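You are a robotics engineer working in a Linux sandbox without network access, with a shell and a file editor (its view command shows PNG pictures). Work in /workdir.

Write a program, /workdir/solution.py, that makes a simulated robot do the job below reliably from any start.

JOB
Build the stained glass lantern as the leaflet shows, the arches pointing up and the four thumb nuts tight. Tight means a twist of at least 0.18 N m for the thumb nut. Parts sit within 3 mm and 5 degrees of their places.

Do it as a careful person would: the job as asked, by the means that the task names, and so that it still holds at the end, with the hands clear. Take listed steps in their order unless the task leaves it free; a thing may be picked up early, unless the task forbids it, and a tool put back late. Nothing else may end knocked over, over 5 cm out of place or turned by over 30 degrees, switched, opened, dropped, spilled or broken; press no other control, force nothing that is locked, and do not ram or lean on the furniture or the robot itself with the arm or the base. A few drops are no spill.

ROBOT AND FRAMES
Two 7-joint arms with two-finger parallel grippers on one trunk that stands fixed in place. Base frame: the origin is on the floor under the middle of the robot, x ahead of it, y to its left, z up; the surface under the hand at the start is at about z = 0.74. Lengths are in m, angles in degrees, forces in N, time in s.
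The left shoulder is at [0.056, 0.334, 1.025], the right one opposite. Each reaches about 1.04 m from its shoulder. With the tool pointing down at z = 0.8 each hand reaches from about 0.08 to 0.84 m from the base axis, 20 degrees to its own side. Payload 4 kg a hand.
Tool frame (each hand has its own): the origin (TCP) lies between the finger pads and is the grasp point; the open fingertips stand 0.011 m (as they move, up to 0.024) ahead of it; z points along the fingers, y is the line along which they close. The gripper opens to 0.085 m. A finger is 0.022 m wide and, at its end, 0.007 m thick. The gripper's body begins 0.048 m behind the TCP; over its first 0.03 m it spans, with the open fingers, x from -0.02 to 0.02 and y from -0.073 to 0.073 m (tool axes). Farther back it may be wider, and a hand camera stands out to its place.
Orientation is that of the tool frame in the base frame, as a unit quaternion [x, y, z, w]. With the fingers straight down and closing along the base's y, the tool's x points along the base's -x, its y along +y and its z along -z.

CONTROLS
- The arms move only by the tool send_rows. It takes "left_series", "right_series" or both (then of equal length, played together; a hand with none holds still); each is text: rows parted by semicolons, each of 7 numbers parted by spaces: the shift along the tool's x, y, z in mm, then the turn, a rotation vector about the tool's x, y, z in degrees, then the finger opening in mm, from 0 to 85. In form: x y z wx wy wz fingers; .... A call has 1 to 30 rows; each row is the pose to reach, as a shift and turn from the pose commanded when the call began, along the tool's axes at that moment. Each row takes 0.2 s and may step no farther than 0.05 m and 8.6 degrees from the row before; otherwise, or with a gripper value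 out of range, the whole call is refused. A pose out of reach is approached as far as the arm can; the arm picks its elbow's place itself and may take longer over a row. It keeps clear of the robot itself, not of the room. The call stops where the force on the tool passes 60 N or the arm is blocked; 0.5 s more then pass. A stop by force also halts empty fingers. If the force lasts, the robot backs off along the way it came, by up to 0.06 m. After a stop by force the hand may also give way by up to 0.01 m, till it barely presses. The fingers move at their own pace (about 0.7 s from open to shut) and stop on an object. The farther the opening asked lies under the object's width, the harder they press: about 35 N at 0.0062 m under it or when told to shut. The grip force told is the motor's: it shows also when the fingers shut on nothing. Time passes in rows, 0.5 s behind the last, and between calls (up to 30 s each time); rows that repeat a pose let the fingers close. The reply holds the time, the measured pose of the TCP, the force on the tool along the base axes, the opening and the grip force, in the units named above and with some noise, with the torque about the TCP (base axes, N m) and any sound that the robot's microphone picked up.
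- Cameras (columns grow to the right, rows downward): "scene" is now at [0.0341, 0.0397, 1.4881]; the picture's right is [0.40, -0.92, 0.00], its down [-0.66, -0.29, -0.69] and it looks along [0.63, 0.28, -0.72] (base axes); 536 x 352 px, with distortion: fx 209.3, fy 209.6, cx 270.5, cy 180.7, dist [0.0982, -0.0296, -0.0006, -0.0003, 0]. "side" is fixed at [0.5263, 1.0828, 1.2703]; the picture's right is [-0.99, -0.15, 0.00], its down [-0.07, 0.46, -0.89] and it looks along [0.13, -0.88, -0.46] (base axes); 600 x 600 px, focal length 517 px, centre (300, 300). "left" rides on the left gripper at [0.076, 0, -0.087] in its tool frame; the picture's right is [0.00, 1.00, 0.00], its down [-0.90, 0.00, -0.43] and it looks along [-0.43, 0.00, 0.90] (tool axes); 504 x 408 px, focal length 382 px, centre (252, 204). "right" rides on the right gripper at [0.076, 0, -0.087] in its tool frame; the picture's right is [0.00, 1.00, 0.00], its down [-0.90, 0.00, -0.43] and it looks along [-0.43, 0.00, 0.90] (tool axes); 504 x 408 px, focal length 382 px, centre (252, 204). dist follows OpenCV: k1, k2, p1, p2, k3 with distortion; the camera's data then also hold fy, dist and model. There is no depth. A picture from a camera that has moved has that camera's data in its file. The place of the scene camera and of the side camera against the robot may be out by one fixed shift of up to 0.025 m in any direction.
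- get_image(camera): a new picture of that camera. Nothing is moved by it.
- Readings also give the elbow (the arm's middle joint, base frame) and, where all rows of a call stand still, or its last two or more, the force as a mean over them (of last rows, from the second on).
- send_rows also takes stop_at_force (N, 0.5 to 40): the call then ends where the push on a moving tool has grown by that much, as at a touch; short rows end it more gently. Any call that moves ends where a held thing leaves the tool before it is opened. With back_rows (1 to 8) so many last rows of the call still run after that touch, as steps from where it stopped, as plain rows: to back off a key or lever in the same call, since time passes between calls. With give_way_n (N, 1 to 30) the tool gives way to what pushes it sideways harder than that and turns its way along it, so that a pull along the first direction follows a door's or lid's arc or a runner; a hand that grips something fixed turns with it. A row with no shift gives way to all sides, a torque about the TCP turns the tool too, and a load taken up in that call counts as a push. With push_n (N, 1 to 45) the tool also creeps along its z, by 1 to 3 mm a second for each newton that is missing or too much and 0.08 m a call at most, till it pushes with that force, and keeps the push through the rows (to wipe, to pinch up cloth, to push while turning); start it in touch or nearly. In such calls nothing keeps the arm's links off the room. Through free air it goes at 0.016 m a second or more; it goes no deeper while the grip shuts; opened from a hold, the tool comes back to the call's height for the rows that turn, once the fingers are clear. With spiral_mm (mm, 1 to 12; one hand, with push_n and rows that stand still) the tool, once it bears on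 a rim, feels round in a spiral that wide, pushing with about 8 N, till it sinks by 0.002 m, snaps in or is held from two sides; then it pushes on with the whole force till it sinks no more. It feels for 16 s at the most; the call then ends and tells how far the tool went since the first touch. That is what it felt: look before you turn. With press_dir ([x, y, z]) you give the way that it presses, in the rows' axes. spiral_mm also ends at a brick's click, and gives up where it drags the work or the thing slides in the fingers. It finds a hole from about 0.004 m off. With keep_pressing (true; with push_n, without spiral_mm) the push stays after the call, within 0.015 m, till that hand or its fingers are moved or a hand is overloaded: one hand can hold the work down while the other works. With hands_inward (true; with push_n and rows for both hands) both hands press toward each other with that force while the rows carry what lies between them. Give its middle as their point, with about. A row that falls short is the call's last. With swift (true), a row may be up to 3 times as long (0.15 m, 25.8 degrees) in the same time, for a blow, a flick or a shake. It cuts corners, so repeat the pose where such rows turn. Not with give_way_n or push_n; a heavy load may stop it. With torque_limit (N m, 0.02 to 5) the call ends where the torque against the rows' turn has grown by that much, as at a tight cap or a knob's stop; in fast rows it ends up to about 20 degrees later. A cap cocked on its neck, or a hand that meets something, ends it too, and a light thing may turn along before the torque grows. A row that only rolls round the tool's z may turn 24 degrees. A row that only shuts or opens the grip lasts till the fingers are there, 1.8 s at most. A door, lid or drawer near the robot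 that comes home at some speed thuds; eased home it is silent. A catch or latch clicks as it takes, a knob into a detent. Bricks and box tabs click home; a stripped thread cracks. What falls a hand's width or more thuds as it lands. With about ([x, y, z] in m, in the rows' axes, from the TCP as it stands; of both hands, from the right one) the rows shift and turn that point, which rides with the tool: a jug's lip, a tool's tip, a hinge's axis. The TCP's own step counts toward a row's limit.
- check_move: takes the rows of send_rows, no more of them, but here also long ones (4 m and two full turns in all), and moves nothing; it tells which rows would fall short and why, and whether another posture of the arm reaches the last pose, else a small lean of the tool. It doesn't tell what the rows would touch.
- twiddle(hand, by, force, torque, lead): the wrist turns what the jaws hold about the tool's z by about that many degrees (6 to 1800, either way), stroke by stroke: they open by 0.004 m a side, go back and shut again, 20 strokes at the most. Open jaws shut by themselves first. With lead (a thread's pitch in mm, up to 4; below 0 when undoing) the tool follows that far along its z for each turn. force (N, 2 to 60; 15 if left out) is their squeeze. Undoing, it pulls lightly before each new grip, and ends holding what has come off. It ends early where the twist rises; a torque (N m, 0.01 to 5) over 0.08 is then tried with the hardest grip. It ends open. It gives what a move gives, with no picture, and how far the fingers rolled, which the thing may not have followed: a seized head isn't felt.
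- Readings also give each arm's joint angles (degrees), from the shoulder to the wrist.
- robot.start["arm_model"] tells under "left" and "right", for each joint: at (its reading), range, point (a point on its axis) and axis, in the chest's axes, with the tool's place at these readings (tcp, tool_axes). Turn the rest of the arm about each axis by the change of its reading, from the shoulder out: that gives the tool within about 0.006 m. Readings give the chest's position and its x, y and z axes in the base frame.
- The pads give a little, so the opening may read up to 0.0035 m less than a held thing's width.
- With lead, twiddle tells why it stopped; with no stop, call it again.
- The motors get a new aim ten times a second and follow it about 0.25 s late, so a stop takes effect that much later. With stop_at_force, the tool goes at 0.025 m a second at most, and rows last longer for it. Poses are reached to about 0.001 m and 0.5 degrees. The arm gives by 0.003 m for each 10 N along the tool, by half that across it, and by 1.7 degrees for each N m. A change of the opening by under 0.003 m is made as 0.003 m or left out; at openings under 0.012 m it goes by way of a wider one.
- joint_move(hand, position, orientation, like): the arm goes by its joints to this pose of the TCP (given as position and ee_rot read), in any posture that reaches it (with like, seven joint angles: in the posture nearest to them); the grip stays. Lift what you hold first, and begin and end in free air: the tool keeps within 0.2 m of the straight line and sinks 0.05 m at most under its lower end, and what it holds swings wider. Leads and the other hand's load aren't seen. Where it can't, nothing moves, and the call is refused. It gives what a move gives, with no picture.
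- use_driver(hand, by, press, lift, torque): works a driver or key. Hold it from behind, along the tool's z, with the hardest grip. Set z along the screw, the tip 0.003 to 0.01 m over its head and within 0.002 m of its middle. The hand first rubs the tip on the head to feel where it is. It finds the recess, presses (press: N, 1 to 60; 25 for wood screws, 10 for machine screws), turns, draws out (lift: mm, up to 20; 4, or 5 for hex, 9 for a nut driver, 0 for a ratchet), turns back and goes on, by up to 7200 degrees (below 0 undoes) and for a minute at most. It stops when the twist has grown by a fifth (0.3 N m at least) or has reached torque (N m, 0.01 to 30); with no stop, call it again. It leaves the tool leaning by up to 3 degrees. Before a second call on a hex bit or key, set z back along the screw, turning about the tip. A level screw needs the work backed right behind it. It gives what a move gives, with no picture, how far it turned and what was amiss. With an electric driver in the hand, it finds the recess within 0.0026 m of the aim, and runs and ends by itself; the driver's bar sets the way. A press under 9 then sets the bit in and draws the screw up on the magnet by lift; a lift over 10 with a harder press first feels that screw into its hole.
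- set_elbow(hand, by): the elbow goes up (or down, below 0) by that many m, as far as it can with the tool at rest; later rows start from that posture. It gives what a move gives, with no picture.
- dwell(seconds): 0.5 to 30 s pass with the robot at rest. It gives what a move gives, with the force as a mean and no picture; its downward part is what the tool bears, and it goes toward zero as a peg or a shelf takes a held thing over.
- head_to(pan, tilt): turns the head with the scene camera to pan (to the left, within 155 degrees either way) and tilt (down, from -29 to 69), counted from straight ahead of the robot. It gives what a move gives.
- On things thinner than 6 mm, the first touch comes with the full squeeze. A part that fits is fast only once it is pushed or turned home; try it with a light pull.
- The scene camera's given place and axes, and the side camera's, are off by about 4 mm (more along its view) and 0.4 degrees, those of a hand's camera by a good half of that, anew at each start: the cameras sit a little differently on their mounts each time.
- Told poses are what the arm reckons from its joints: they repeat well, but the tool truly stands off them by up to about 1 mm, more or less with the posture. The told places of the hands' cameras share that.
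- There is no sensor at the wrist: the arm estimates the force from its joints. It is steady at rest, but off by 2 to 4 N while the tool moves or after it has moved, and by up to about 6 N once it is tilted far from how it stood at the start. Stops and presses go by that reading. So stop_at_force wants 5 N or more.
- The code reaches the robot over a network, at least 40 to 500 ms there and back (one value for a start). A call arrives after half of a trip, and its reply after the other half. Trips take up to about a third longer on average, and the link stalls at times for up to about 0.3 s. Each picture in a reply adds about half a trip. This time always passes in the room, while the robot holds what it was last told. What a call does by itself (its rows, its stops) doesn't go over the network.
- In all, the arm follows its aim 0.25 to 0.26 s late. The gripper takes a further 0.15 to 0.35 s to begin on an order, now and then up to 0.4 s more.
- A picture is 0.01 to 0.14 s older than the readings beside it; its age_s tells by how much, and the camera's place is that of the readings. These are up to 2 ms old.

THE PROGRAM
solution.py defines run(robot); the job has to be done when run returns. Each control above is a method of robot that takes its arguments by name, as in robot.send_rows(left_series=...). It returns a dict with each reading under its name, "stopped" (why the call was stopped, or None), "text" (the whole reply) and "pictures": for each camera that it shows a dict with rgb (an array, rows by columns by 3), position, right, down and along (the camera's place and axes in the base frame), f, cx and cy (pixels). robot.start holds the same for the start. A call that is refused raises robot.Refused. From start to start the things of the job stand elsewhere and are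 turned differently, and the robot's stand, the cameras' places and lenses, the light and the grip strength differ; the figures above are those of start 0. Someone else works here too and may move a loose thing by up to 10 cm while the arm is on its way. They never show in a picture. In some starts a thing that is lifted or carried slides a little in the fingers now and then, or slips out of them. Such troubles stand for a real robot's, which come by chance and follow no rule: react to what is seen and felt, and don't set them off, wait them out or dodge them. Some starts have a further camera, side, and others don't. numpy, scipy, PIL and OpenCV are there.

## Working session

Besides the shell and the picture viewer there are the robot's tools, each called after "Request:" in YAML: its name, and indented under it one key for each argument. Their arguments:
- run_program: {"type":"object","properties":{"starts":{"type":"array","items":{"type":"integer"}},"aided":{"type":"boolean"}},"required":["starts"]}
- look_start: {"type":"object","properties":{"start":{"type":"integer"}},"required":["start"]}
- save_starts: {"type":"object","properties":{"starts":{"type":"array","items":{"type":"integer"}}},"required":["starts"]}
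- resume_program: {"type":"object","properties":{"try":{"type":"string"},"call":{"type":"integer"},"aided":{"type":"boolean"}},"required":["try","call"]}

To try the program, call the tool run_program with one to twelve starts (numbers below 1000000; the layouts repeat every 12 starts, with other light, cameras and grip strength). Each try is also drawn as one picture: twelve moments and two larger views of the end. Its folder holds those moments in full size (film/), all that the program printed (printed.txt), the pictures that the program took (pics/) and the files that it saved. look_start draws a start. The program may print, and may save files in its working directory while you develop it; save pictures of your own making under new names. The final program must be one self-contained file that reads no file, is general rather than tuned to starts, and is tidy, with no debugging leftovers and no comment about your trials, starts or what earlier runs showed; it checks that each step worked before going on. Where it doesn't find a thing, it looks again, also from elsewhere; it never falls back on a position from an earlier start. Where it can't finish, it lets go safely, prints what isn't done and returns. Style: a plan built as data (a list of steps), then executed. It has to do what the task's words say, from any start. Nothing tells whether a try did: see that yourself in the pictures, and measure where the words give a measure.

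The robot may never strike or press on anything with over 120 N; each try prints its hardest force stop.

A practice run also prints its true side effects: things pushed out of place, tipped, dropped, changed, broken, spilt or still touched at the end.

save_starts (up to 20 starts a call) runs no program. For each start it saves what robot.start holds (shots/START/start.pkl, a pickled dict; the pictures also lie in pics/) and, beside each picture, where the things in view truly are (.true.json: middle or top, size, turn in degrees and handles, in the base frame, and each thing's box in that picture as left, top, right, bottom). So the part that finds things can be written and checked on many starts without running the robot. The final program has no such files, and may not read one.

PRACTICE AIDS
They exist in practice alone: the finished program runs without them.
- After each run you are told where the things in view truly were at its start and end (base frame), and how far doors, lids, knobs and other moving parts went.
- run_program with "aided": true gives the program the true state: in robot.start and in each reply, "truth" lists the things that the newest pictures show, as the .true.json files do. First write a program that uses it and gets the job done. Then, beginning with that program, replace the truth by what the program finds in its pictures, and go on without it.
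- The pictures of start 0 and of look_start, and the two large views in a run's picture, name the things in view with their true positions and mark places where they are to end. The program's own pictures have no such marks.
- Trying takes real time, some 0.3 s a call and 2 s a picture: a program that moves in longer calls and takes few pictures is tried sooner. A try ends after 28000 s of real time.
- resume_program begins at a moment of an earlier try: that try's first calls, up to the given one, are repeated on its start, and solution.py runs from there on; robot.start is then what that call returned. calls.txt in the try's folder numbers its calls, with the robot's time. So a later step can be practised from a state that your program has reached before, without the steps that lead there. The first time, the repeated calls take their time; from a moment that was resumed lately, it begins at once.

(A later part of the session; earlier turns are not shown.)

View /workdir/v/m.png

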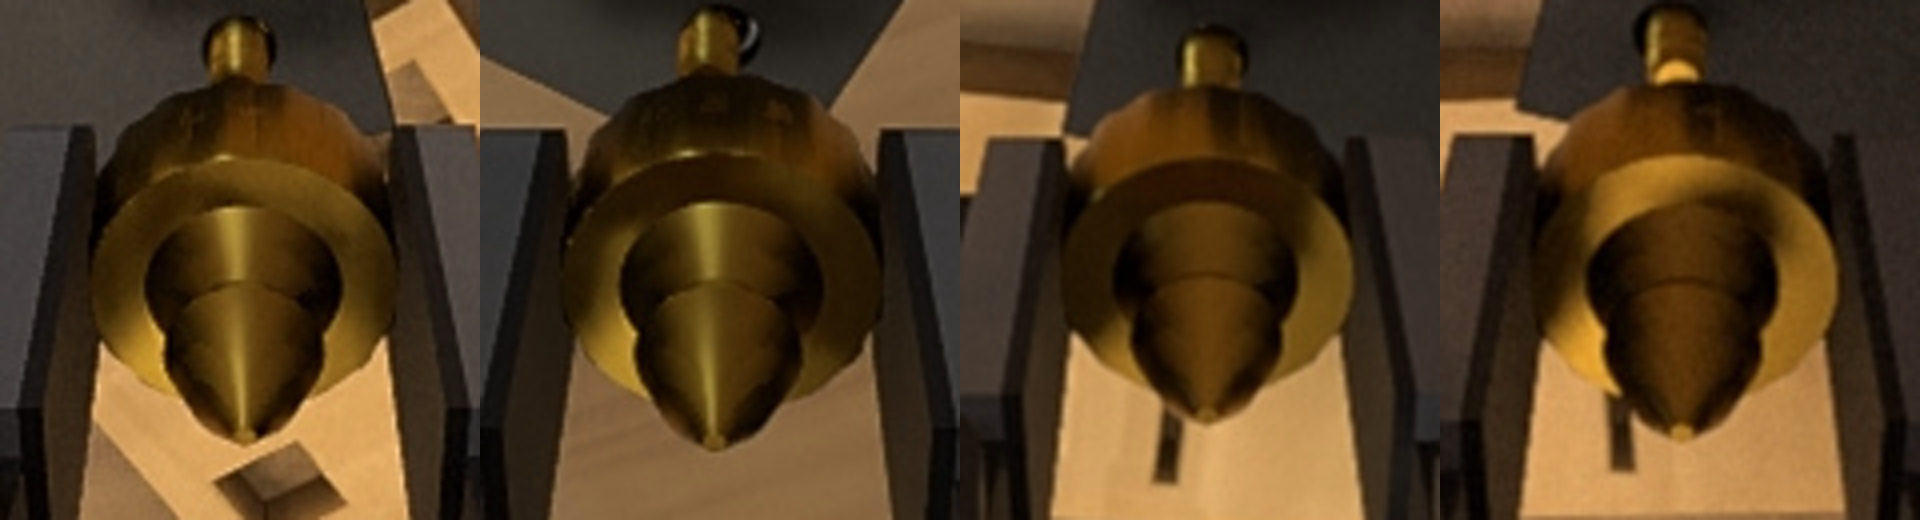

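```bash
cd /workdir && wc -l src/*.py dev/hook.py && cat src/a_head.py src/b_shapes.py
```

```text
   85 src/a_head.py
  184 src/b_shapes.py
  280 src/c_vision.py
  171 src/d_arm.py
  208 src/e_bench.py
  366 src/f_skills.py
   56 src/g_plan.py
  109 dev/hook.py
 1459 total
"""Build the stained glass lantern with two arms, guided by the hand cameras.

Lengths are in mm and angles in degrees. A pose is a 4 x 4 matrix in the base frame of the robot.
Every part has its origin in the middle of its underside, with z up.
"""

import itertools
from dataclasses import dataclass, field, replace

import cv2
import numpy as np
from scipy.optimize import linear_sum_assignment
from scipy.spatial import ConvexHull
from scipy.spatial.transform import Rotation


class Trouble(Exception):
    """A step did not work out; it may be tried again."""


# ---------------------------------------------------------------- poses

UP = np.array([0.0, 0.0, 1.0])
DOWNWARD = np.diag([-1.0, 1.0, -1.0, 1.0])


def shift(x=0.0, y=0.0, z=0.0):
    pose = np.eye(4)
    pose[:3, 3] = x, y, z
    return pose


def turn(x=0.0, y=0.0, z=0.0):
    """The turn by a rotation vector."""
    pose = np.eye(4)
    pose[:3, :3] = Rotation.from_rotvec([x, y, z], degrees=True).as_matrix()
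    return pose


def placed(x, y, z, yaw=0.0):
    return shift(x, y, z) @ turn(z=yaw)


def inverse(pose):
    return np.linalg.inv(pose)


def moved(pose, points):
    return np.asarray(points, float) @ pose[:3, :3].T + pose[:3, 3]


def turn_of(pose):
    return Rotation.from_matrix(pose[:3, :3]).as_rotvec(degrees=True)


def turned_about(pose, pivot, rotation):
    return shift(*pivot) @ turn(*rotation) @ shift(*-np.asarray(pivot)) @ pose


def heading(vector):
    return np.degrees(np.arctan2(vector[1], vector[0]))


def wrapped(angle, period=360.0):
    return (angle + period / 2) % period - period / 2


def norm(vector):
    return float(np.linalg.norm(vector))


def swing_and_yaw(pose):
    """Splits a pose into the lean of its z axis from upright (a rotation vector) and a yaw."""
    axis = np.cross(UP, pose[:3, 2])
    swing = axis / max(norm(axis), 1e-9) * np.degrees(np.arctan2(norm(axis), pose[2, 2]))
    return swing, heading((turn(*-swing) @ pose)[:3, 0])


def lean_of(pose):
    return float(np.degrees(np.arccos(np.clip(pose[2, 2], -1, 1))))


def tool_pose(place, yaw, tilt=0.0):
    """The hand points down, its camera looks toward yaw; tilt swings the fingertips that way."""
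    return placed(*place, yaw) @ turn(y=-tilt) @ DOWNWARD


# ---------------------------------------------------------------- shapes

class Shape:
    """Sharp edges (rows of point and direction), cones, whose outline depends on the eye, and convex solids."""

    def __init__(self, edges=(), cones=(), solids=()):
        self.edges = np.vstack([np.empty((0, 6)), *edges])
        self.cones, self.solids = list(cones), list(solids)

    def __add__(self, other):
        return Shape([self.edges, other.edges], self.cones + other.cones, self.solids + other.solids)

    def outline(self, eye):
        edges = [self.edges]
        for x, y, z0, r0, z1, r1 in self.cones:
            width = (r0 + (r1 - r0) * (eye[2] - z0) / (z1 - z0)) / max(np.hypot(eye[0] - x, eye[1] - y), 1e-6)
            if abs(width) < 1:
                for angle in np.arctan2(eye[1] - y, eye[0] - x) + np.arccos(width) * np.array([1, -1]):
                    c, s = np.cos(angle), np.sin(angle)
                    edges.append(line_edge((x + r0 * c, y + r0 * s, z0), (x + r1 * c, y + r1 * s, z1)))
        return np.vstack(edges)


def line_edge(start, end, spacing=2.5):
    way = np.subtract(end, start, dtype=float)
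    count = max(round(norm(way) / spacing), 1)
    shares = (np.arange(count)[:, None] + 0.5) / count
    return np.hstack([start + shares * way, np.tile(way / norm(way), (count, 1))])


def circle_edge(x, y, z, radius):
    angles = np.linspace(0, 2 * np.pi, max(round(2.5 * radius), 14), endpoint=False)
    c, s = np.cos(angles), np.sin(angles)
    return np.column_stack([x + radius * c, y + radius * s, z + 0 * c, -s, c, 0 * c])


def loop_edge(corners, z, spacing=2.5):
    return np.vstack([line_edge((*a, z), (*b, z), spacing) for a, b in zip(corners, corners[1:] + corners[:1])])


def rectangle(half_x, half_y, x=0.0, y=0.0):
    return [(x - half_x, y - half_y), (x + half_x, y - half_y), (x + half_x, y + half_y), (x - half_x, y + half_y)]


def hull(points):
    """The convex solid round the points, as planes whose normals point out."""
    return np.unique(ConvexHull(points).equations.round(5), axis=0)


def block(corners, z0, z1):
    edges = [loop_edge(corners, z0), loop_edge(corners, z1)] + [line_edge((*c, z0), (*c, z1)) for c in corners]
    return Shape(edges, solids=[hull([(*corner, z) for corner in corners for z in (z0, z1)])])


def lathe(profile, x=0.0, y=0.0):
    """A round body from its profile, a list of (height, radius)."""
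    cones = [(x, y, z0, r0, z1, r1) for (z0, r0), (z1, r1) in zip(profile, profile[1:]) if z1 > z0]
    solids = [hull(np.vstack([circle_edge(0, 0, z, 8)[:, :3] * (r / 8, r / 8, 1) + (x, y, 0)
                              for z, r in ((z0, r0), (z1, r1))])) for _, _, z0, r0, z1, r1 in cones]
    return Shape([circle_edge(x, y, z, r) for z, r in profile if r > 1.5], cones, solids)


TABLE = 740.0
PLATE_TOP, ROD_TOP, ROD_SPACING = 18.0, 135.0, 46.0
POST_LENGTH, POCKET_DEPTH, PANE_HEIGHT, CROWN_THICKNESS, COLLAR_TOP = 110.0, 5.0, 104.0, 4.0, 18.0
CORNERS = rectangle(ROD_SPACING, ROD_SPACING)


def base_shape():
    shape = block(rectangle(67, 67), 4, PLATE_TOP)
    shape += Shape([circle_edge(0, 0, PLATE_TOP + 8.5, radius) for radius in (21.6, 23.6)])
    for x, y in CORNERS:
        rod = lathe([(PLATE_TOP + 3, 3), (ROD_TOP - 2, 3)], x, y)
        shape += Shape([circle_edge(x, y, ROD_TOP, 2), loop_edge(rectangle(11.4, 11.4, x, y), PLATE_TOP)],
                       rod.cones, rod.solids)
    return shape


def post_shape():
    side = np.array([(10, -10), (10, -2.8), (5.75, -2.8), (5.75, 2.8), (10, 2.8)])
    section = [tuple(corner) for yaw in range(0, 360, 90) for corner in side @ turn(z=-yaw)[:2, :2]]
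    edges = [loop_edge(section, POST_LENGTH, 1.5), loop_edge(section, 0), circle_edge(0, 0, POST_LENGTH, 3.75)]
    edges += [line_edge((*corner, 0), (*corner, POST_LENGTH)) for corner in section if max(np.abs(corner)) > 9]
    return Shape(edges, solids=block(rectangle(10, 10), 0, POST_LENGTH).solids)


def pane_shape():
    corners = rectangle(39.25, 2)
    ends = [line_edge((x, -1, z), (x, 1, z), 0.15) for x in (-39.25, 39.25) for z in (0, PANE_HEIGHT)]
    return block(corners, 0, PANE_HEIGHT) + Shape(ends)


def crown_shape():
    holes = [circle_edge(x, y, CROWN_THICKNESS, 3.75) for x, y in CORNERS] + [circle_edge(0, 0, COLLAR_TOP - 2, 25)]
    return (block(rectangle(60, 60), 0, CROWN_THICKNESS) + lathe([(CROWN_THICKNESS, 28), (COLLAR_TOP, 28)])
            + Shape(holes))


@dataclass(frozen=True, eq=False)
class Kind:
    """What is known of a kind of thing before it is seen."""
    name: str
    shape: Shape
    period: float           # the turn after which it looks the same; 0 for round things
    width: float = 0.0      # between the fingers
    tip_height: float = 0.0  # of the fingertips in a grip
    grip_period: float = 15.0
    leans: tuple = (0,)     # by how much it may be leaned in its slot


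BASE = Kind("base", base_shape(), 90, 48, PLATE_TOP + 2, 90)
HOLDER = Kind("post holder", block(rectangle(55, 55), 0, 20), 90)
RACK = Kind("pane rack", block(rectangle(52, 95), 0, 22), 180)
POST = Kind("post", post_shape(), 90, 20, POST_LENGTH - 38, 90)
PANE = Kind("pane", pane_shape(), 180, 4, PANE_HEIGHT - 36, 180, (0, -2.5, 2.5))
CROWN = Kind("crown plate", crown_shape(), 90, 56, CROWN_THICKNESS + 2)
CANDLE = Kind("candle", lathe([(0, 19), (49, 19), (50.5, 17.8)]), 0, 38, 16)
NUT = Kind("thumb nut", lathe([(0, 12.7), (12, 12.7), (12, 8), (16, 4), (20, 6.3), (29.5, 0.7)]), 0, 25.4, 1.5)
ROOF = Kind("roof", lathe([(8, 36), (10, 36), (48, 4.5), (52, 4.5), (54, 9), (66, 9), (71, 4)]), 0, 18, 46)


def tip_lead(gap):
    """How far the fingertips stand ahead of the TCP."""
    return np.sqrt(57.15 ** 2 - (gap / 2 - 5.4) ** 2) - 32.5


def hand_pieces(gap):
    """The corners of the convex pieces of the hand, in the tool frame."""
    def box(xs, ys, zs):
        return np.array(list(itertools.product(xs, ys, zs)), float)

    tip, inner, knuckle = tip_lead(gap), gap / 2, 65 + gap / 10
    finger = [np.vstack([box((-11, 11), (inner, inner + 7.5), (tip, tip - 38)),
                         box((-11, 11), (inner + 13,), (tip - 20, tip - 38))]),
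              np.vstack([box((-14, 14), (inner + 1, inner + 26), (tip - 38,)),
                         box((-20, 20), (inner + 4, inner + 30), (tip - 48,)),
                         box((-20, 20), (6, knuckle), (-58, -90))])]
    body = [box((-30, 28), (-38, 38), (-52, -75)), box((-54, 45), (-39, 39), (-75, -300)),
            box((60, 98), (-24, 24), (-78, -116)), box((40, 85), (-47, 47), (-116, -155))]
    return finger + [piece * (1, -1, 1) for piece in finger] + body


@dataclass(eq=False)
class Thing:
    kind: Kind
    pose: np.ndarray
    name: str = ""
    riders: list = field(default_factory=list)

    @property
    def place(self):
        return self.pose[:3, 3]

    @property
    def pieces(self):
        return [self, *self.riders]

    def move_to(self, pose):
        change = pose @ inverse(self.pose)
        for piece in self.pieces:
            piece.pose = change @ piece.pose

    def edges(self, eye):
        local = self.kind.shape.outline(moved(inverse(self.pose), eye))
        return np.hstack([moved(self.pose, local[:, :3]), local[:, 3:] @ self.pose[:3, :3].T])

    def points(self):
        """Points all over the thing and what rides on it."""
        return np.vstack([piece.edges(moved(piece.pose, (900, 0, 0)))[::2, :3] for piece in self.pieces])

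    def solids(self, margin=0.0):
        return [planes @ inverse(self.pose) - (0, 0, 0, margin) for planes in self.kind.shape.solids]


def new_thing(kind):
    """A thing as it comes in the kit, standing at the origin of the table."""
    thing = Thing(kind, shift(z=TABLE), kind.name)
    if kind is HOLDER:
        thing.riders = [Thing(POST, shift(x, y, TABLE + 6), POST.name) for x, y in rectangle(33, 33)]
    if kind is RACK:
        thing.riders = [Thing(PANE, shift(0, y, TABLE + 6), PANE.name) for y in (-78, -26, 26, 78)]
    return thing
```

```bash
cd /workdir && cat src/c_vision.py src/d_arm.py
```

```text
# ---------------------------------------------------------------- pictures

def sampled(image, pixels, smoothness=cv2.INTER_LINEAR):
    pixels = np.float32(pixels)
    if pixels.size == 0:
        return np.zeros((*pixels.shape[:-1], *image.shape[2:]), np.float32)
    values = cv2.remap(image, pixels.reshape(len(pixels), -1, 2), None, smoothness, borderMode=cv2.BORDER_REPLICATE)
    return values.reshape(*pixels.shape[:-1], *image.shape[2:])


def hidden(points, eye, solids):
    """Which of the points lie in or behind one of the solids."""
    result = np.zeros(len(points), bool)
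    for planes in solids:
        at_point, at_eye = points @ planes[:, :3].T + planes[:, 3], planes[:, :3] @ eye + planes[:, 3]
        crossing = at_point / np.where(at_point == at_eye, 1e-9, at_point - at_eye)
        enters = np.where(at_point > 0, np.where(at_eye > 0, 2, crossing), 0).max(1)
        leaves = np.where((at_eye > 0) & (at_point <= 0), crossing, 1).min(1)
        result |= enters < leaves
    return result


def camera_pose(picture):
    left, _, right = np.linalg.svd(np.transpose([picture["right"], picture["down"], picture["along"]]))
    pose = shift(*np.array(picture["position"]) * 1000)
    pose[:3, :3] = left @ right
    return pose


class View:
    """A picture from a hand camera, with the place of the camera and the hand."""

    def __init__(self, picture, arm):
        self.arm, self.told = arm, camera_pose(picture)
        self.tool = self.told @ inverse(arm.mount)
        self.rgb = np.float32(picture["rgb"])
        self.light = cv2.GaussianBlur(self.rgb, (0, 0), 0.5)
        self.focal, self.centre = picture["f"], np.array([picture["cx"], picture["cy"]]) - 0.5
        self.fingers = [hull(moved(self.tool, piece)) for piece in hand_pieces(arm.gap)[:5]]
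        self.load = arm.load
        self.load_solids = Thing(arm.load.kind, self.tool @ inverse(arm.grip)).solids(1.0) if arm.load else []
        self.open = self.beside_fingers(arm.gap)
        self.table_colour = np.median(self.rgb[self.open], axis=0)

    @property
    def camera(self):
        return self.told @ self.arm.mount_error

    @property
    def eye(self):
        return self.camera[:3, 3]

    def pixels(self, points):
        local = moved(inverse(self.camera), points)
        return local[..., :2] / np.maximum(local[..., 2:], 5) * self.focal + self.centre

    def beside_fingers(self, gap):
        mask = np.zeros(self.rgb.shape[:2], np.uint8)
        for piece in hand_pieces(gap)[:5]:
            cv2.fillConvexPoly(mask, cv2.convexHull(np.int32(self.pixels(moved(self.tool, piece)))), 1)
        return cv2.dilate(mask, np.ones((19, 19))) == 0

    def shows(self, points, things, own=None):
        """Which of the points are in the picture and hidden neither by the fingers nor by one of the things."""
        pixels = self.pixels(points)
        shown = np.all((pixels > 3) & (pixels < np.array(self.rgb.shape[1::-1]) - 4), axis=1)
        margin = 3.0 if not self.arm.calibrated else -0.3 if own and own is self.load else 1.0
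        solids = [planes - (0, 0, 0, margin) for planes in self.fingers]
        for thing in things:
            if thing is own or thing is not self.load:
                solids += thing.solids(-0.2 if thing is own else 0.6)
        if own is not self.load:
            solids += self.load_solids
        shown[shown] = ~hidden(points[shown], self.eye, solids)
        return shown

    def edges_of(self, thing, others):
        """The points and directions of the visible edges of a thing and of what rides on it."""
        things = thing.pieces + [other for other in others if other not in thing.pieces]
        outlines = [(piece, piece.edges(self.eye)) for piece in thing.pieces]
        return np.vstack([edges[self.shows(edges[:, :3], things, piece)] for piece, edges in outlines])

    def measure(self, edges, width):
        """Seeks the edges in the picture, within width pixels to either side.

        Gives for each its offset in pixels, its contrast, and how the offset answers to a shift of the point.
        """
        points = edges[:, :3]
        pixels = self.pixels(points)
        along = self.pixels(points + edges[:, 3:] * 0.1) - pixels
        along /= np.linalg.norm(along, axis=1, keepdims=True) + 1e-9
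        across = along[:, ::-1] * (-1, 1)
        steps = np.arange(-width - 1, width + 1.01, 0.5)
        profile = np.mean([sampled(self.light, (pixels + k * along)[:, None] + across[:, None] * steps[:, None],
                                   cv2.INTER_CUBIC) for k in (-1, 0, 1)], axis=0)
        slope = np.linalg.norm(profile[:, 2:] - profile[:, :-2], axis=2)
        contrast = slope / (np.linalg.norm(profile[:, 1:-1], axis=2) + 0.15 * norm(self.table_colour))
        steps = steps[1:-1]
        peaks = np.zeros_like(slope, bool)
        peaks[:, 1:-1] = (slope[:, 1:-1] >= slope[:, 2:]) & (slope[:, 1:-1] >= slope[:, :-2])
        merit = peaks * np.minimum(contrast, 0.25) * np.exp(-(steps / width) ** 2)
        rows, best = np.arange(len(points)), np.clip(merit.argmax(1), 1, len(steps) - 2)
        before, peak, after = (slope[rows, best + k] for k in (-1, 0, 1))
        offsets = steps[best] + 0.25 * (before - after) / np.minimum(before - 2 * peak + after, -1e-9) * peaks[rows, best]
        response = np.stack([((self.pixels(points + 0.1 * axis) - pixels) * across).sum(1) * 10 for axis in np.eye(3)], 1)
        return offsets, contrast[rows, best] * peaks[rows, best], response

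    def colour_at(self, points, things, own=None):
        """The colours of those points that can be seen, as multiples of the colour of the table."""
        return sampled(self.rgb, self.pixels(points[self.shows(points, things, own)])) / self.table_colour


# ---------------------------------------------------------------- fitting shapes to pictures

EDGE_NOISE = 1.5
FAINT = 0.035
ON_TABLE = (10, 10, 1, 0, 0, 10)


def twist(change):
    return shift(*change[:3]) @ turn(*change[3:])


def twist_response(edges, response, frame):
    """How the offsets of edges answer to shifts along the axes of a frame and turns about them."""
    axes = frame[:3, :3]
    return np.hstack([response @ axes, np.radians(np.cross(edges[:, :3] - frame[:3, 3], response) @ axes)])


def robust_step(matrix, offsets, contrast, width, spread, so_far):
    """The change that explains the offsets best, given how far each unknown may be off."""
    trust = np.clip(contrast / 0.15, 0, 1) * (contrast > FAINT) / EDGE_NOISE ** 2
    stiffness = 1 / np.maximum(spread, 1e-6) ** 2
    step = np.zeros(len(spread))
    for tolerance in (1.0, 0.5, 0.3, 0.2, 0.2):
        weighted = matrix.T * trust / (1 + ((offsets - matrix @ step) / (tolerance * width)) ** 2)
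        step = np.linalg.solve(weighted @ matrix + np.diag(stiffness), weighted @ offsets - stiffness * so_far)
    return step


def fit(thing, views, others, spread=ON_TABLE, frame=None, widths=(6, 4, 2.5, 1.5, 1.5), guess=(0,) * 6):
    """Moves the thing till its edges match the pictures; tells which share of them does.

    spread says how far it may be off, along and about the axes of the frame, and guess where to begin.
    """
    frame = shift(*thing.place) if frame is None else frame
    start, change = thing.pose, np.array(guess, float)
    thing.move_to(frame @ twist(change) @ inverse(frame) @ start)
    for width in widths:
        matrix, offsets, contrast = [], [], []
        for view in views:
            edges = view.edges_of(thing, others)
            found = view.measure(edges, width)
            matrix.append(twist_response(edges, found[2], frame @ shift(*change[:3])))
            offsets.append(found[0])
            contrast.append(found[1])
        matrix, offsets, contrast = np.vstack(matrix), np.hstack(offsets), np.hstack(contrast)
        if len(offsets) < 25:
            return 0.0
        step = robust_step(matrix, offsets, contrast, width, np.array(spread), change)
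        change += step
        thing.move_to(frame @ twist(change) @ inverse(frame) @ start)
    return float(np.mean((contrast > 2 * FAINT) & (np.abs(offsets - matrix @ step) < 0.8)))


def best_fit(thing, views, others, guesses, **options):
    """Fits from each of the guesses and keeps the best."""
    start, best, best_pose = thing.pose, 0.0, thing.pose
    for guess in guesses:
        support = fit(thing, views, others, guess=guess, **options)
        if support > best:
            best, best_pose = support, thing.pose
        thing.move_to(start)
    thing.move_to(best_pose)
    return best


def calibrate(arm, views, thing, others):
    """Finds how the camera truly sits on the hand, from views of one thing from many sides."""
    frame, start = shift(*thing.place), thing.pose
    spread = np.array([10, 10, 0.7, 0, 0, 10] + [2.5] * 3 + [0.3] * 3 + [0.4] * 3 * len(views))
    change = np.zeros(len(spread))
    for width in (8, 5, 3, 2, 1.5, 1.5):
        matrix, offsets, contrast = [], [], []
        for i, view in enumerate(views):
            own = slice(12 + 3 * i, 15 + 3 * i)
            thing.move_to(frame @ shift(*change[own]) @ twist(change[:6]) @ inverse(frame) @ start)
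            edges = view.edges_of(thing, others)
            found = view.measure(edges, width)
            rows = np.zeros((len(edges), len(spread)))
            rows[:, :6] = twist_response(edges, found[2], frame @ shift(*change[:3]))
            rows[:, 6:12] = -twist_response(edges, found[2], view.camera)
            rows[:, own] = found[2]
            matrix.append(rows)
            offsets.append(found[0])
            contrast.append(found[1])
        change += robust_step(np.vstack(matrix), np.hstack(offsets), np.hstack(contrast), width, spread, change)
        arm.mount_error = twist(change[6:12])
    thing.move_to(frame @ twist(change[:6]) @ inverse(frame) @ start)
    arm.calibrated = True
    return change


# ---------------------------------------------------------------- searching the table

class Chart:
    """What some views show of a part of the table, laid out on a grid."""
    CELL = 2.0

    def __init__(self, views, low, high):
        self.views, self.low = views, np.array(low, float)
        self.size = tuple(int(n) for n in np.subtract(high, low) / self.CELL)
        self.edge_maps = {}

    def layers(self, height):
        """Each picture as it falls on a level plane, and where it is valid."""
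        grid = np.array([[self.CELL, 0, self.low[0]], [0, self.CELL, self.low[1]], [0, 0, height], [0, 0, 1]])
        for view in self.views:
            lens = np.array([[view.focal, 0, view.centre[0]], [0, view.focal, view.centre[1]], [0, 0, 1]])
            matrix = lens @ inverse(view.camera)[:3] @ grid
            blur = 0.35 * self.CELL * view.focal / max(view.eye[2] - height, 50)
            colours, valid = (cv2.warpPerspective(image, matrix, self.size, flags=cv2.WARP_INVERSE_MAP | cv2.INTER_LINEAR)
                              for image in (cv2.GaussianBlur(view.rgb / view.table_colour, (0, 0), blur),
                                            np.float32(view.open)))
            yield colours, cv2.erode(valid, np.ones((3, 3))) > 0.99

    def edge_map(self, height):
        """The edges that the views agree on at this height, as complex numbers with twice their direction."""
        if height not in self.edge_maps:
            total, count = 0, 0
            for colours, valid in self.layers(height):
                slope = cv2.Sobel(colours, -1, 1, 0) + 1j * cv2.Sobel(colours, -1, 0, 1)
                total = total + (slope ** 2).sum(2) / ((np.abs(slope) ** 2).sum(2) + 0.5) * valid
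                count = count + valid
            mean = -total / np.maximum(count, 1)
            self.edge_maps[height] = [cv2.GaussianBlur(np.float32(part), (0, 0), 0.8) for part in (mean.real, mean.imag)]
        return self.edge_maps[height]

    def candidates(self, thing, period, count):
        """The poses, shifted and turned on the table, in which the level edges of the thing match best."""
        eye = thing.place + 450 * UP
        edges = np.vstack([piece.edges(eye) for piece in thing.pieces])
        solids = [planes for piece in thing.pieces for planes in piece.solids(-0.2)]
        edges = edges[~hidden(edges[:, :3], eye, solids) & (np.abs(edges[:, 5]) < 0.5)]
        spots, ways = (edges[:, :2] - eye[:2]) @ (1, 1j) / self.CELL, edges[:, 3:5] @ (1, 1j)
        levels = np.round(edges[:, 2] / 4) * 4
        main_levels = [level for level in np.unique(levels) if np.mean(levels == level) > 0.12]
        radius = int(np.abs(spots).max()) + 2
        best, best_yaw = np.full(self.size[::-1], -1.0), np.zeros(self.size[::-1])
        for yaw in np.arange(0, max(period, 1), 130 / radius):
            spin, score = np.exp(1j * np.radians(yaw)), 0
            for level in main_levels:
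                spot, way = spots[levels == level] * spin + radius * (1 + 1j), ways[levels == level] * spin
                kernel = np.zeros((2 * radius + 1,) * 2, complex)
                np.add.at(kernel, (np.int32(spot.imag + 0.5), np.int32(spot.real + 0.5)), way ** 2 / len(edges))
                for layer, part in zip(self.edge_map(level), (kernel.real, kernel.imag)):
                    score = score + cv2.filter2D(layer, -1, np.float32(part), borderType=cv2.BORDER_CONSTANT)
            best_yaw[score > best] = yaw
            best = np.maximum(best, score)
        rows, columns = np.nonzero(best == cv2.dilate(best, np.ones((9, 9))))
        found = []
        for i in np.argsort(-best[rows, columns])[:count]:
            x, y = self.low + self.CELL * np.array([columns[i], rows[i]])
            found.append((best[rows[i], columns[i]],
                          placed(x, y, 0, best_yaw[rows[i], columns[i]]) @ shift(*-eye[:2]) @ thing.pose))
        return found

    def bare(self):
        """Where some view shows the wood of the table."""
        bare = np.zeros(self.size[::-1], bool)
        for colours, valid in self.layers(TABLE):
            brightness = colours.mean(2)
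            bare |= valid & (brightness > 0.5) & (np.ptp(colours, axis=2) < 0.25 * brightness)
        return bare

    def footprint(self, points, size=None):
        mask = np.zeros(size or self.size[::-1], np.uint8)
        return cv2.fillConvexPoly(mask, cv2.convexHull(np.int32((points[:, :2] - self.low) / self.CELL + 0.5)), 1) > 0


# ---------------------------------------------------------------- the arms

HAND_CAMERA = (76, 0, -87)


class Arm:
    """One arm with its gripper and hand camera."""

    def __init__(self, rig, name):
        self.rig, self.name = rig, name
        start = rig.robot.start
        model = start["arm_model"][name]
        joints = np.array(model["point"]) * 1000
        self.shoulder = joints[1] @ np.array(start["chest axes"]) + np.array(start["chest position"]) * 1000
        self.span = norm(joints[3] - joints[1]) + norm(joints[5] - joints[3])
        self.hand_length = norm(np.array(model["tcp"]) * 1000 - joints[5])
        self.roll_sign = np.sign(np.dot(model["axis"][6], model["tool_axes"][2]))
        self.side = np.sign(self.shoulder[1])
        self.offset, camera = np.zeros(3), camera_pose(start["pictures"][name])
        self.offset = camera[:3, 3] - moved(self.pose, HAND_CAMERA)
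        self.mount, self.mount_error = inverse(self.pose) @ camera, np.eye(4)
        self.aim, self.opening = self.pose, 85.0
        self.calibrated = False
        self.load, self.hold, self.grip = None, None, None

    def reading(self, what):
        return np.array(self.rig.reading[f"{self.name}_{what}"], float)

    @property
    def pose(self):
        """The pose of the tool, shifted so that it agrees with the told place of the camera."""
        pose = shift(*self.reading("position") * 1000 + self.offset)
        pose[:3, :3] = Rotation.from_quat(self.reading("ee_rot")).as_matrix()
        return pose

    @property
    def gap(self):
        return float(self.reading("finger_gap")) * 1000

    @property
    def force(self):
        return self.reading("force")

    def wrist(self, pose):
        return pose[:3, 3] - self.hand_length * pose[:3, 2]

    def spare_reach(self, pose):
        return self.span - norm(self.wrist(pose) - self.shoulder)

    def distance(self, places):
        return np.linalg.norm(np.asarray(places)[..., :2] - self.shoulder[:2], axis=-1)

    def bearing(self, place):
        return heading(np.asarray(place)[:2] - self.shoulder[:2])

    def roll(self, pose):
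        """About how far the last joint stands from the middle of its range in this pose."""
        return wrapped(swing_and_yaw(pose @ DOWNWARD)[1] - self.bearing(self.wrist(pose)) - 180)

    def within_reach(self, pose, spare=12.0):
        """The pose, leaned toward the shoulder as far as is needed to reach it."""
        axis = np.cross(pose[:3, 3] - self.shoulder, UP)
        for lean in np.arange(0, 60, 0.5):
            leaned = turned_about(pose, pose[:3, 3], axis / norm(axis) * lean)
            if self.spare_reach(leaned) >= spare:
                break
        return leaned

    def line(self, start, goal, step=45.0, swing_step=6.5, start_roll=None):
        """Poses along a straight line; the hand turns the way round that its last joint allows."""
        (swing0, yaw0), (swing1, _) = swing_and_yaw(start @ DOWNWARD), swing_and_yaw(goal @ DOWNWARD)
        roll0 = self.roll(start)
        if start_roll is not None:
            roll0 = start_roll + wrapped(roll0 - start_roll)
        yaw_change = self.roll(goal) - roll0 + wrapped(self.bearing(self.wrist(goal)) - self.bearing(self.wrist(start)))
        way = goal[:3, 3] - start[:3, 3]
        count = int(np.ceil(max(norm(way) / step, (abs(yaw_change) + norm(swing1 - swing0)) / swing_step, 1)))
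        return [shift(*start[:3, 3] + t * way) @ turn(*swing0 + t * (swing1 - swing0)) @ turn(z=yaw0 + t * yaw_change)
                @ DOWNWARD for t in np.arange(1, count + 1) / count]

    def route(self, goals, **pace):
        """Poses from the present aim through all the goals."""
        poses, last = [], self.aim
        roll = -self.roll_sign * self.reading("joint angles")[6]
        for goal in goals:
            poses += self.line(last, goal, start_roll=roll, **pace)
            last, roll = goal, None
        return poses

    def go(self, *goals, step=40.0, **options):
        """Moves straight through the goals, expecting to meet nothing."""
        poses = [self.within_reach(pose, 2.0) for pose in self.route(goals, step=step)]
        stopped = self.rig.play({self: poses + poses[-1:] * 2}, **options)
        if stopped:
            raise Trouble(f"the {self.name} arm was stopped: {stopped}")

    def creep(self, *goals):
        self.go(*goals, step=20.0, stop_at_force=12)

    def lower(self, depth, step=1.2, force=7.0):
        """Goes down by depth, or till something is met. Tells how far it went."""
        goal, start = shift(z=-depth) @ self.aim, self.pose[2, 3]
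        self.rig.play({self: self.route([goal, goal], step=step)}, free=False, stop_at_force=force)
        self.check_load()
        return start - self.pose[2, 3]

    def holds(self):
        return abs(self.gap - self.hold.width) < min(3.5, 0.5 * self.hold.width)

    def check_load(self):
        if self.load and not self.holds():
            raise Trouble(f"the {self.load.name} is not between the fingers")

    def set_opening(self, opening):
        self.opening = opening
        self.rig.play({self: [self.aim]}, free=False)

    def look(self):
        view = View(self.rig.robot.get_image(camera=self.name)["pictures"][self.name], self)
        if self.load:
            self.load.move_to(view.tool @ inverse(self.grip))
        return view


class Rig:
    """The robot: its two arms and their latest readings."""

    def __init__(self, robot):
        self.robot, self.reading = robot, robot.start
        self.arms = [Arm(self, "left"), Arm(self, "right")]

    def other(self, arm):
        return self.arms[1 - self.arms.index(arm)]

    def call(self, control, **arguments):
        try:
            self.reading = getattr(self.robot, control)(**arguments)
        except self.robot.Refused as refusal:
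            raise Trouble(f"the robot refused a move: {refusal}") from refusal
        return self.reading["stopped"]

    def play(self, routes, free=True, **options):
        """Plays a list of poses for one arm or each. Free moves end in free air, where a reading tells the aim."""
        count = max(len(poses) for poses in routes.values())
        routes = {arm: poses + poses[-1:] * (count - len(poses)) for arm, poses in routes.items()}
        for first in range(0, count, 30):
            series = {f"{arm.name}_series": self.rows(arm, poses[first:first + 30]) for arm, poses in routes.items()}
            stopped = self.call("send_rows", **series, **options)
            for arm, poses in routes.items():
                arm.aim = arm.pose if stopped else poses[first:first + 30][-1]
            if stopped:
                return stopped
        if free:
            for arm in routes:
                error = inverse(arm.aim) @ arm.pose
                share = 0.35 if norm(error[:3, 3]) < 1.5 and norm(turn_of(error)) < 1.0 else 1.0
                arm.aim = arm.aim @ shift(*error[:3, 3] * share) @ turn(*turn_of(error) * share)
        return None

    @staticmethod
    def rows(arm, poses):
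        steps = [inverse(arm.aim) @ pose for pose in poses]
        turns = [turn_of(step) for step in steps]
        for i in range(1, len(turns)):
            other_way = turns[i] * (1 - 360 / max(norm(turns[i]), 1e-9))
            if norm(other_way - turns[i - 1]) < norm(turns[i] - turns[i - 1]):
                turns[i] = other_way
        return ";".join(" ".join(f"{value:.3f}" for value in (*step[:3, 3], *rotation, arm.opening))
                        for step, rotation in zip(steps, turns))
```

```bash
cd /workdir && cat src/e_bench.py
```

```text
# ---------------------------------------------------------------- what stands on the table

KIT = [(BASE, 1), (RACK, 1), (HOLDER, 1), (CROWN, 1), (ROOF, 1), (CANDLE, 1), (NUT, 4)]
TABLE_AREA = (260, -620), (1160, 780)
SPOTS = np.mgrid[300:860:8, -500:620:8].reshape(2, -1).T.astype(float)
PANE_COLOURS = {"red": (2, -1, -1), "yellow": (1, 0.5, -1.5), "green": (-0.7, 1.7, -1), "blue": (-1, -0.6, 1.6)}


def standing(thing, height=None):
    """The pose of the thing if it stood quite upright."""
    return placed(*thing.place[:2], thing.place[2] if height is None else height, swing_and_yaw(thing.pose)[1])


def inside(points, solids, margin=0.0):
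    return any(((points @ planes[:, :3].T + planes[:, 3]).max(1) < margin).any() for planes in solids)


class Bench:
    """The things on the table as they were last seen."""

    def __init__(self):
        self.things = []
        self.chart = None

    @property
    def pieces(self):
        return [piece for thing in self.things for piece in thing.pieces]

    def all_of(self, kind):
        return [piece for piece in self.pieces if piece.kind is kind]

    def carrier(self, piece):
        return next(thing for thing in self.things if piece in thing.pieces)

    def put(self, piece, carrier=None):
        """Notes that the piece now rides on the carrier, or on nothing."""
        former = self.carrier(piece)
        (self.things if former is piece else former.riders).remove(piece)
        (carrier.riders if carrier else self.things).append(piece)

    def obstacles(self, *spared):
        spared = [piece for thing in spared if thing for piece in thing.pieces]
        return np.vstack([Thing(piece.kind, piece.pose).points() for piece in self.pieces if piece not in spared])

    def seek(self, thing, chart, count=5):
        """Moves the thing to where the chart shows it best. Tells whether it was found."""
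        others = [piece for piece in self.pieces if piece not in thing.pieces]
        taken = np.zeros(chart.size[::-1], bool)
        for other in others:
            taken |= chart.footprint(other.points())
        start, best, best_pose = thing.pose, 0.0, thing.pose
        for score, pose in chart.candidates(thing, thing.kind.period, 40):
            column, row = np.int32((pose[:2, 3] - chart.low) / chart.CELL + 0.5)
            if taken[row, column] or count == 0:
                continue
            count -= 1
            thing.move_to(pose)
            views = sorted(chart.views, key=lambda view: -len(view.edges_of(thing, others)))[:2]
            support = max(fit(thing, [view], others, (4, 4, 2, 0, 0, 4)) for view in views[::-1])
            if support > 0.45 and support * score > best:
                best, best_pose = support * score, standing(thing, start[2, 3])
        yaw = swing_and_yaw(inverse(start) @ best_pose)[1]
        thing.move_to(best_pose @ turn(z=wrapped(yaw, thing.kind.period or 360) - yaw))
        return best > 0

    def take_stock(self, views):
        """Looks for all that is still missing from the kit."""
        self.chart = Chart(views, *TABLE_AREA)
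        for kind, count in KIT:
            while len(self.all_of(kind)) < count:
                thing = new_thing(kind)
                if not self.seek(thing, self.chart):
                    raise Trouble(f"no {kind.name} was found")
                self.things.append(thing)

    def name_panes(self, views):
        panes, hues = self.all_of(PANE), []
        glass = np.array(list(itertools.product((-31, -27, 27, 31), (-2.1, 2.1), range(24, 96, 4))), float)
        for pane in panes:
            colours = np.vstack([np.empty((0, 3))] + [
                view.colour_at(moved(pane.pose, glass), self.pieces, pane) * view.table_colour for view in views
                if abs(np.dot(view.eye - pane.place, pane.pose[:3, 1])) > 0.15 * norm(view.eye - pane.place)])
            if len(colours) < 10:
                raise Trouble("the colour of a pane cannot be seen")
            hue = np.median(colours, axis=0) / (1.15, 1, 0.85)
            hues.append((hue - hue.mean()) / norm(hue - hue.mean()))
        match = np.array(hues) @ np.transpose([np.divide(hue, norm(hue)) for hue in PANE_COLOURS.values()])
        for pane, index in zip(panes, linear_sum_assignment(match, maximize=True)[1]):
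            pane.name = f"{list(PANE_COLOURS)[index]} pane"
        return match

    def face_front(self, base, views):
        """Turns the frame of the base so that its brass plaque lies toward -y. Tells whether that was seen."""
        def warmth(pose, xs):
            points = moved(pose, [(x, -67.8, z) for x in xs for z in (8, 10, 12)])
            colours = np.vstack([np.empty((0, 3))] + [view.colour_at(points, self.pieces, base) for view in views
                                                      if moved(inverse(pose), view.eye)[1] < -100])
            return np.mean(colours[:, 0] - colours[:, 2]) if len(colours) else np.nan

        poses = [base.pose @ turn(z=yaw) for yaw in range(0, 360, 90)]
        brass = np.nan_to_num([warmth(pose, range(-18, 19, 3)) - warmth(pose, (-54, -48, -42, 42, 48, 54)) for pose in poses])
        base.pose = poses[int(brass.argmax())]
        self.brass = brass
        return brass.max() - np.sort(brass)[-2] > 0.08

    def room_for(self, thing, spared=(), kept_free=()):
        """A map of how much room the thing would have round it at each place on the table."""
        chart = self.chart
        blocked = cv2.morphologyEx(np.uint8(~self.bare), cv2.MORPH_OPEN, np.ones((5, 5))) > 0
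        for points in [other.points() for other in self.things if other not in (thing, *spared)] + list(kept_free):
            blocked |= chart.footprint(points)
        own = chart.footprint(thing.points()[:, :2] - thing.place[:2] + chart.low + 60 * chart.CELL, (121, 121))
        free = cv2.filter2D(np.float32(blocked), -1, np.float32(own)) < 0.5
        room = cv2.distanceTransform(np.uint8(free), cv2.DIST_L2, 5) * chart.CELL
        return lambda places: sampled(room, (places - chart.low) / chart.CELL)

    def map_table(self):
        self.bare = self.chart.bare()
        for thing in self.things:
            self.bare |= cv2.dilate(np.uint8(self.chart.footprint(thing.points())), np.ones((25, 25))) > 0


# ---------------------------------------------------------------- choosing a hold

class Hand:
    """The room that the hand takes, with what it carries."""

    def __init__(self, gap, load=None, grip=None):
        pieces = hand_pieces(gap)
        self.solids, self.corners = [hull(piece) for piece in pieces], np.vstack(pieces)
        if load:
            carried = Thing(load.kind, inverse(grip))
            self.solids += carried.solids()
            self.corners = np.vstack([self.corners, carried.points()])

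    def lowest(self, pose):
        return moved(pose, self.corners)[:, 2].min()

    def meets(self, pose, obstacles, margin):
        local = moved(inverse(pose), obstacles)
        near = np.all((local > self.corners.min(0) - margin) & (local < self.corners.max(0) + margin), axis=1)
        return inside(local[near], self.solids, margin)


@dataclass
class Hold:
    arm: Arm
    width: float
    lean: np.ndarray    # how the thing leans once it is gripped
    grip: np.ndarray    # the tool in the frame of the thing
    spin: np.ndarray    # how the thing is turned in its seat

    def grasp(self, thing):
        return standing(thing) @ self.lean @ self.grip


def grip_on(kind, yaw, tilt):
    """The pose of the tool in the frame of a thing; the fingertips slant toward it from the side of -yaw."""
    corner_drop = 11 * np.sin(np.radians(tilt))
    tips = turn(z=yaw) @ shift(-(12 - corner_drop) * np.tan(np.radians(tilt)), 0, kind.tip_height + corner_drop)
    return tips @ tool_pose((0, 0, 0), 0, -tilt) @ shift(z=-tip_lead(kind.width))


def open_width(width):
    return min(width + 18, 85)


def backed(pose, distance):
    return pose @ shift(z=-distance)


def strain(arm, pose, rise):
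    """How awkward a pose is for an arm that must also lift from it; endless if it cannot be done."""
    spare, roll = arm.spare_reach(shift(z=rise) @ pose), abs(arm.roll(pose))
    if spare < 7 or roll > 140:
        return np.inf
    return (roll / 110) ** 2 + max(30 - spare, 0) / 15


def choose_hold(bench, arms, thing, seat, rise, tilts, spins):
    """The easiest way for one of the arms to take the thing and to lower it by rise into its seat, or None."""
    kind, obstacles = thing.kind, bench.obstacles(thing)
    hand = Hand(open_width(kind.width))

    def crowding(pose):
        if any(hand.meets(backed(pose, back), obstacles, 1.0) for back in (0, 30, 70, 120)):
            return np.inf
        return sum(0.7 * hand.meets(pose, obstacles, margin) for margin in (4, 8))

    options = []
    for arm, yaw, tilt, lean in itertools.product(arms, np.arange(0, 360, kind.grip_period), tilts, kind.leans):
        hold = Hold(arm, kind.width, turned_about(np.eye(4), 8 * UP, (lean, 0, 0)), grip_on(kind, yaw, tilt), None)
        cost = strain(arm, hold.grasp(thing), 20) + tilt / 15 + abs(lean) / 4 + (not arm.calibrated)
        options.append((cost, hold))
    best, best_hold = np.inf, None
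    for cost, hold in sorted(options, key=lambda option: option[0]):
        if cost >= best:
            break
        cost += crowding(hold.grasp(thing))
        endings = sorted((cost + strain(hold.arm, seat @ turn(z=spin) @ hold.grip, rise), spin) for spin in spins)
        for total, spin in endings:
            if total < best:
                total += crowding(seat @ turn(z=spin) @ hold.grip)
            if total < best:
                best, best_hold = total, replace(hold, spin=turn(z=spin))
    return best_hold
```

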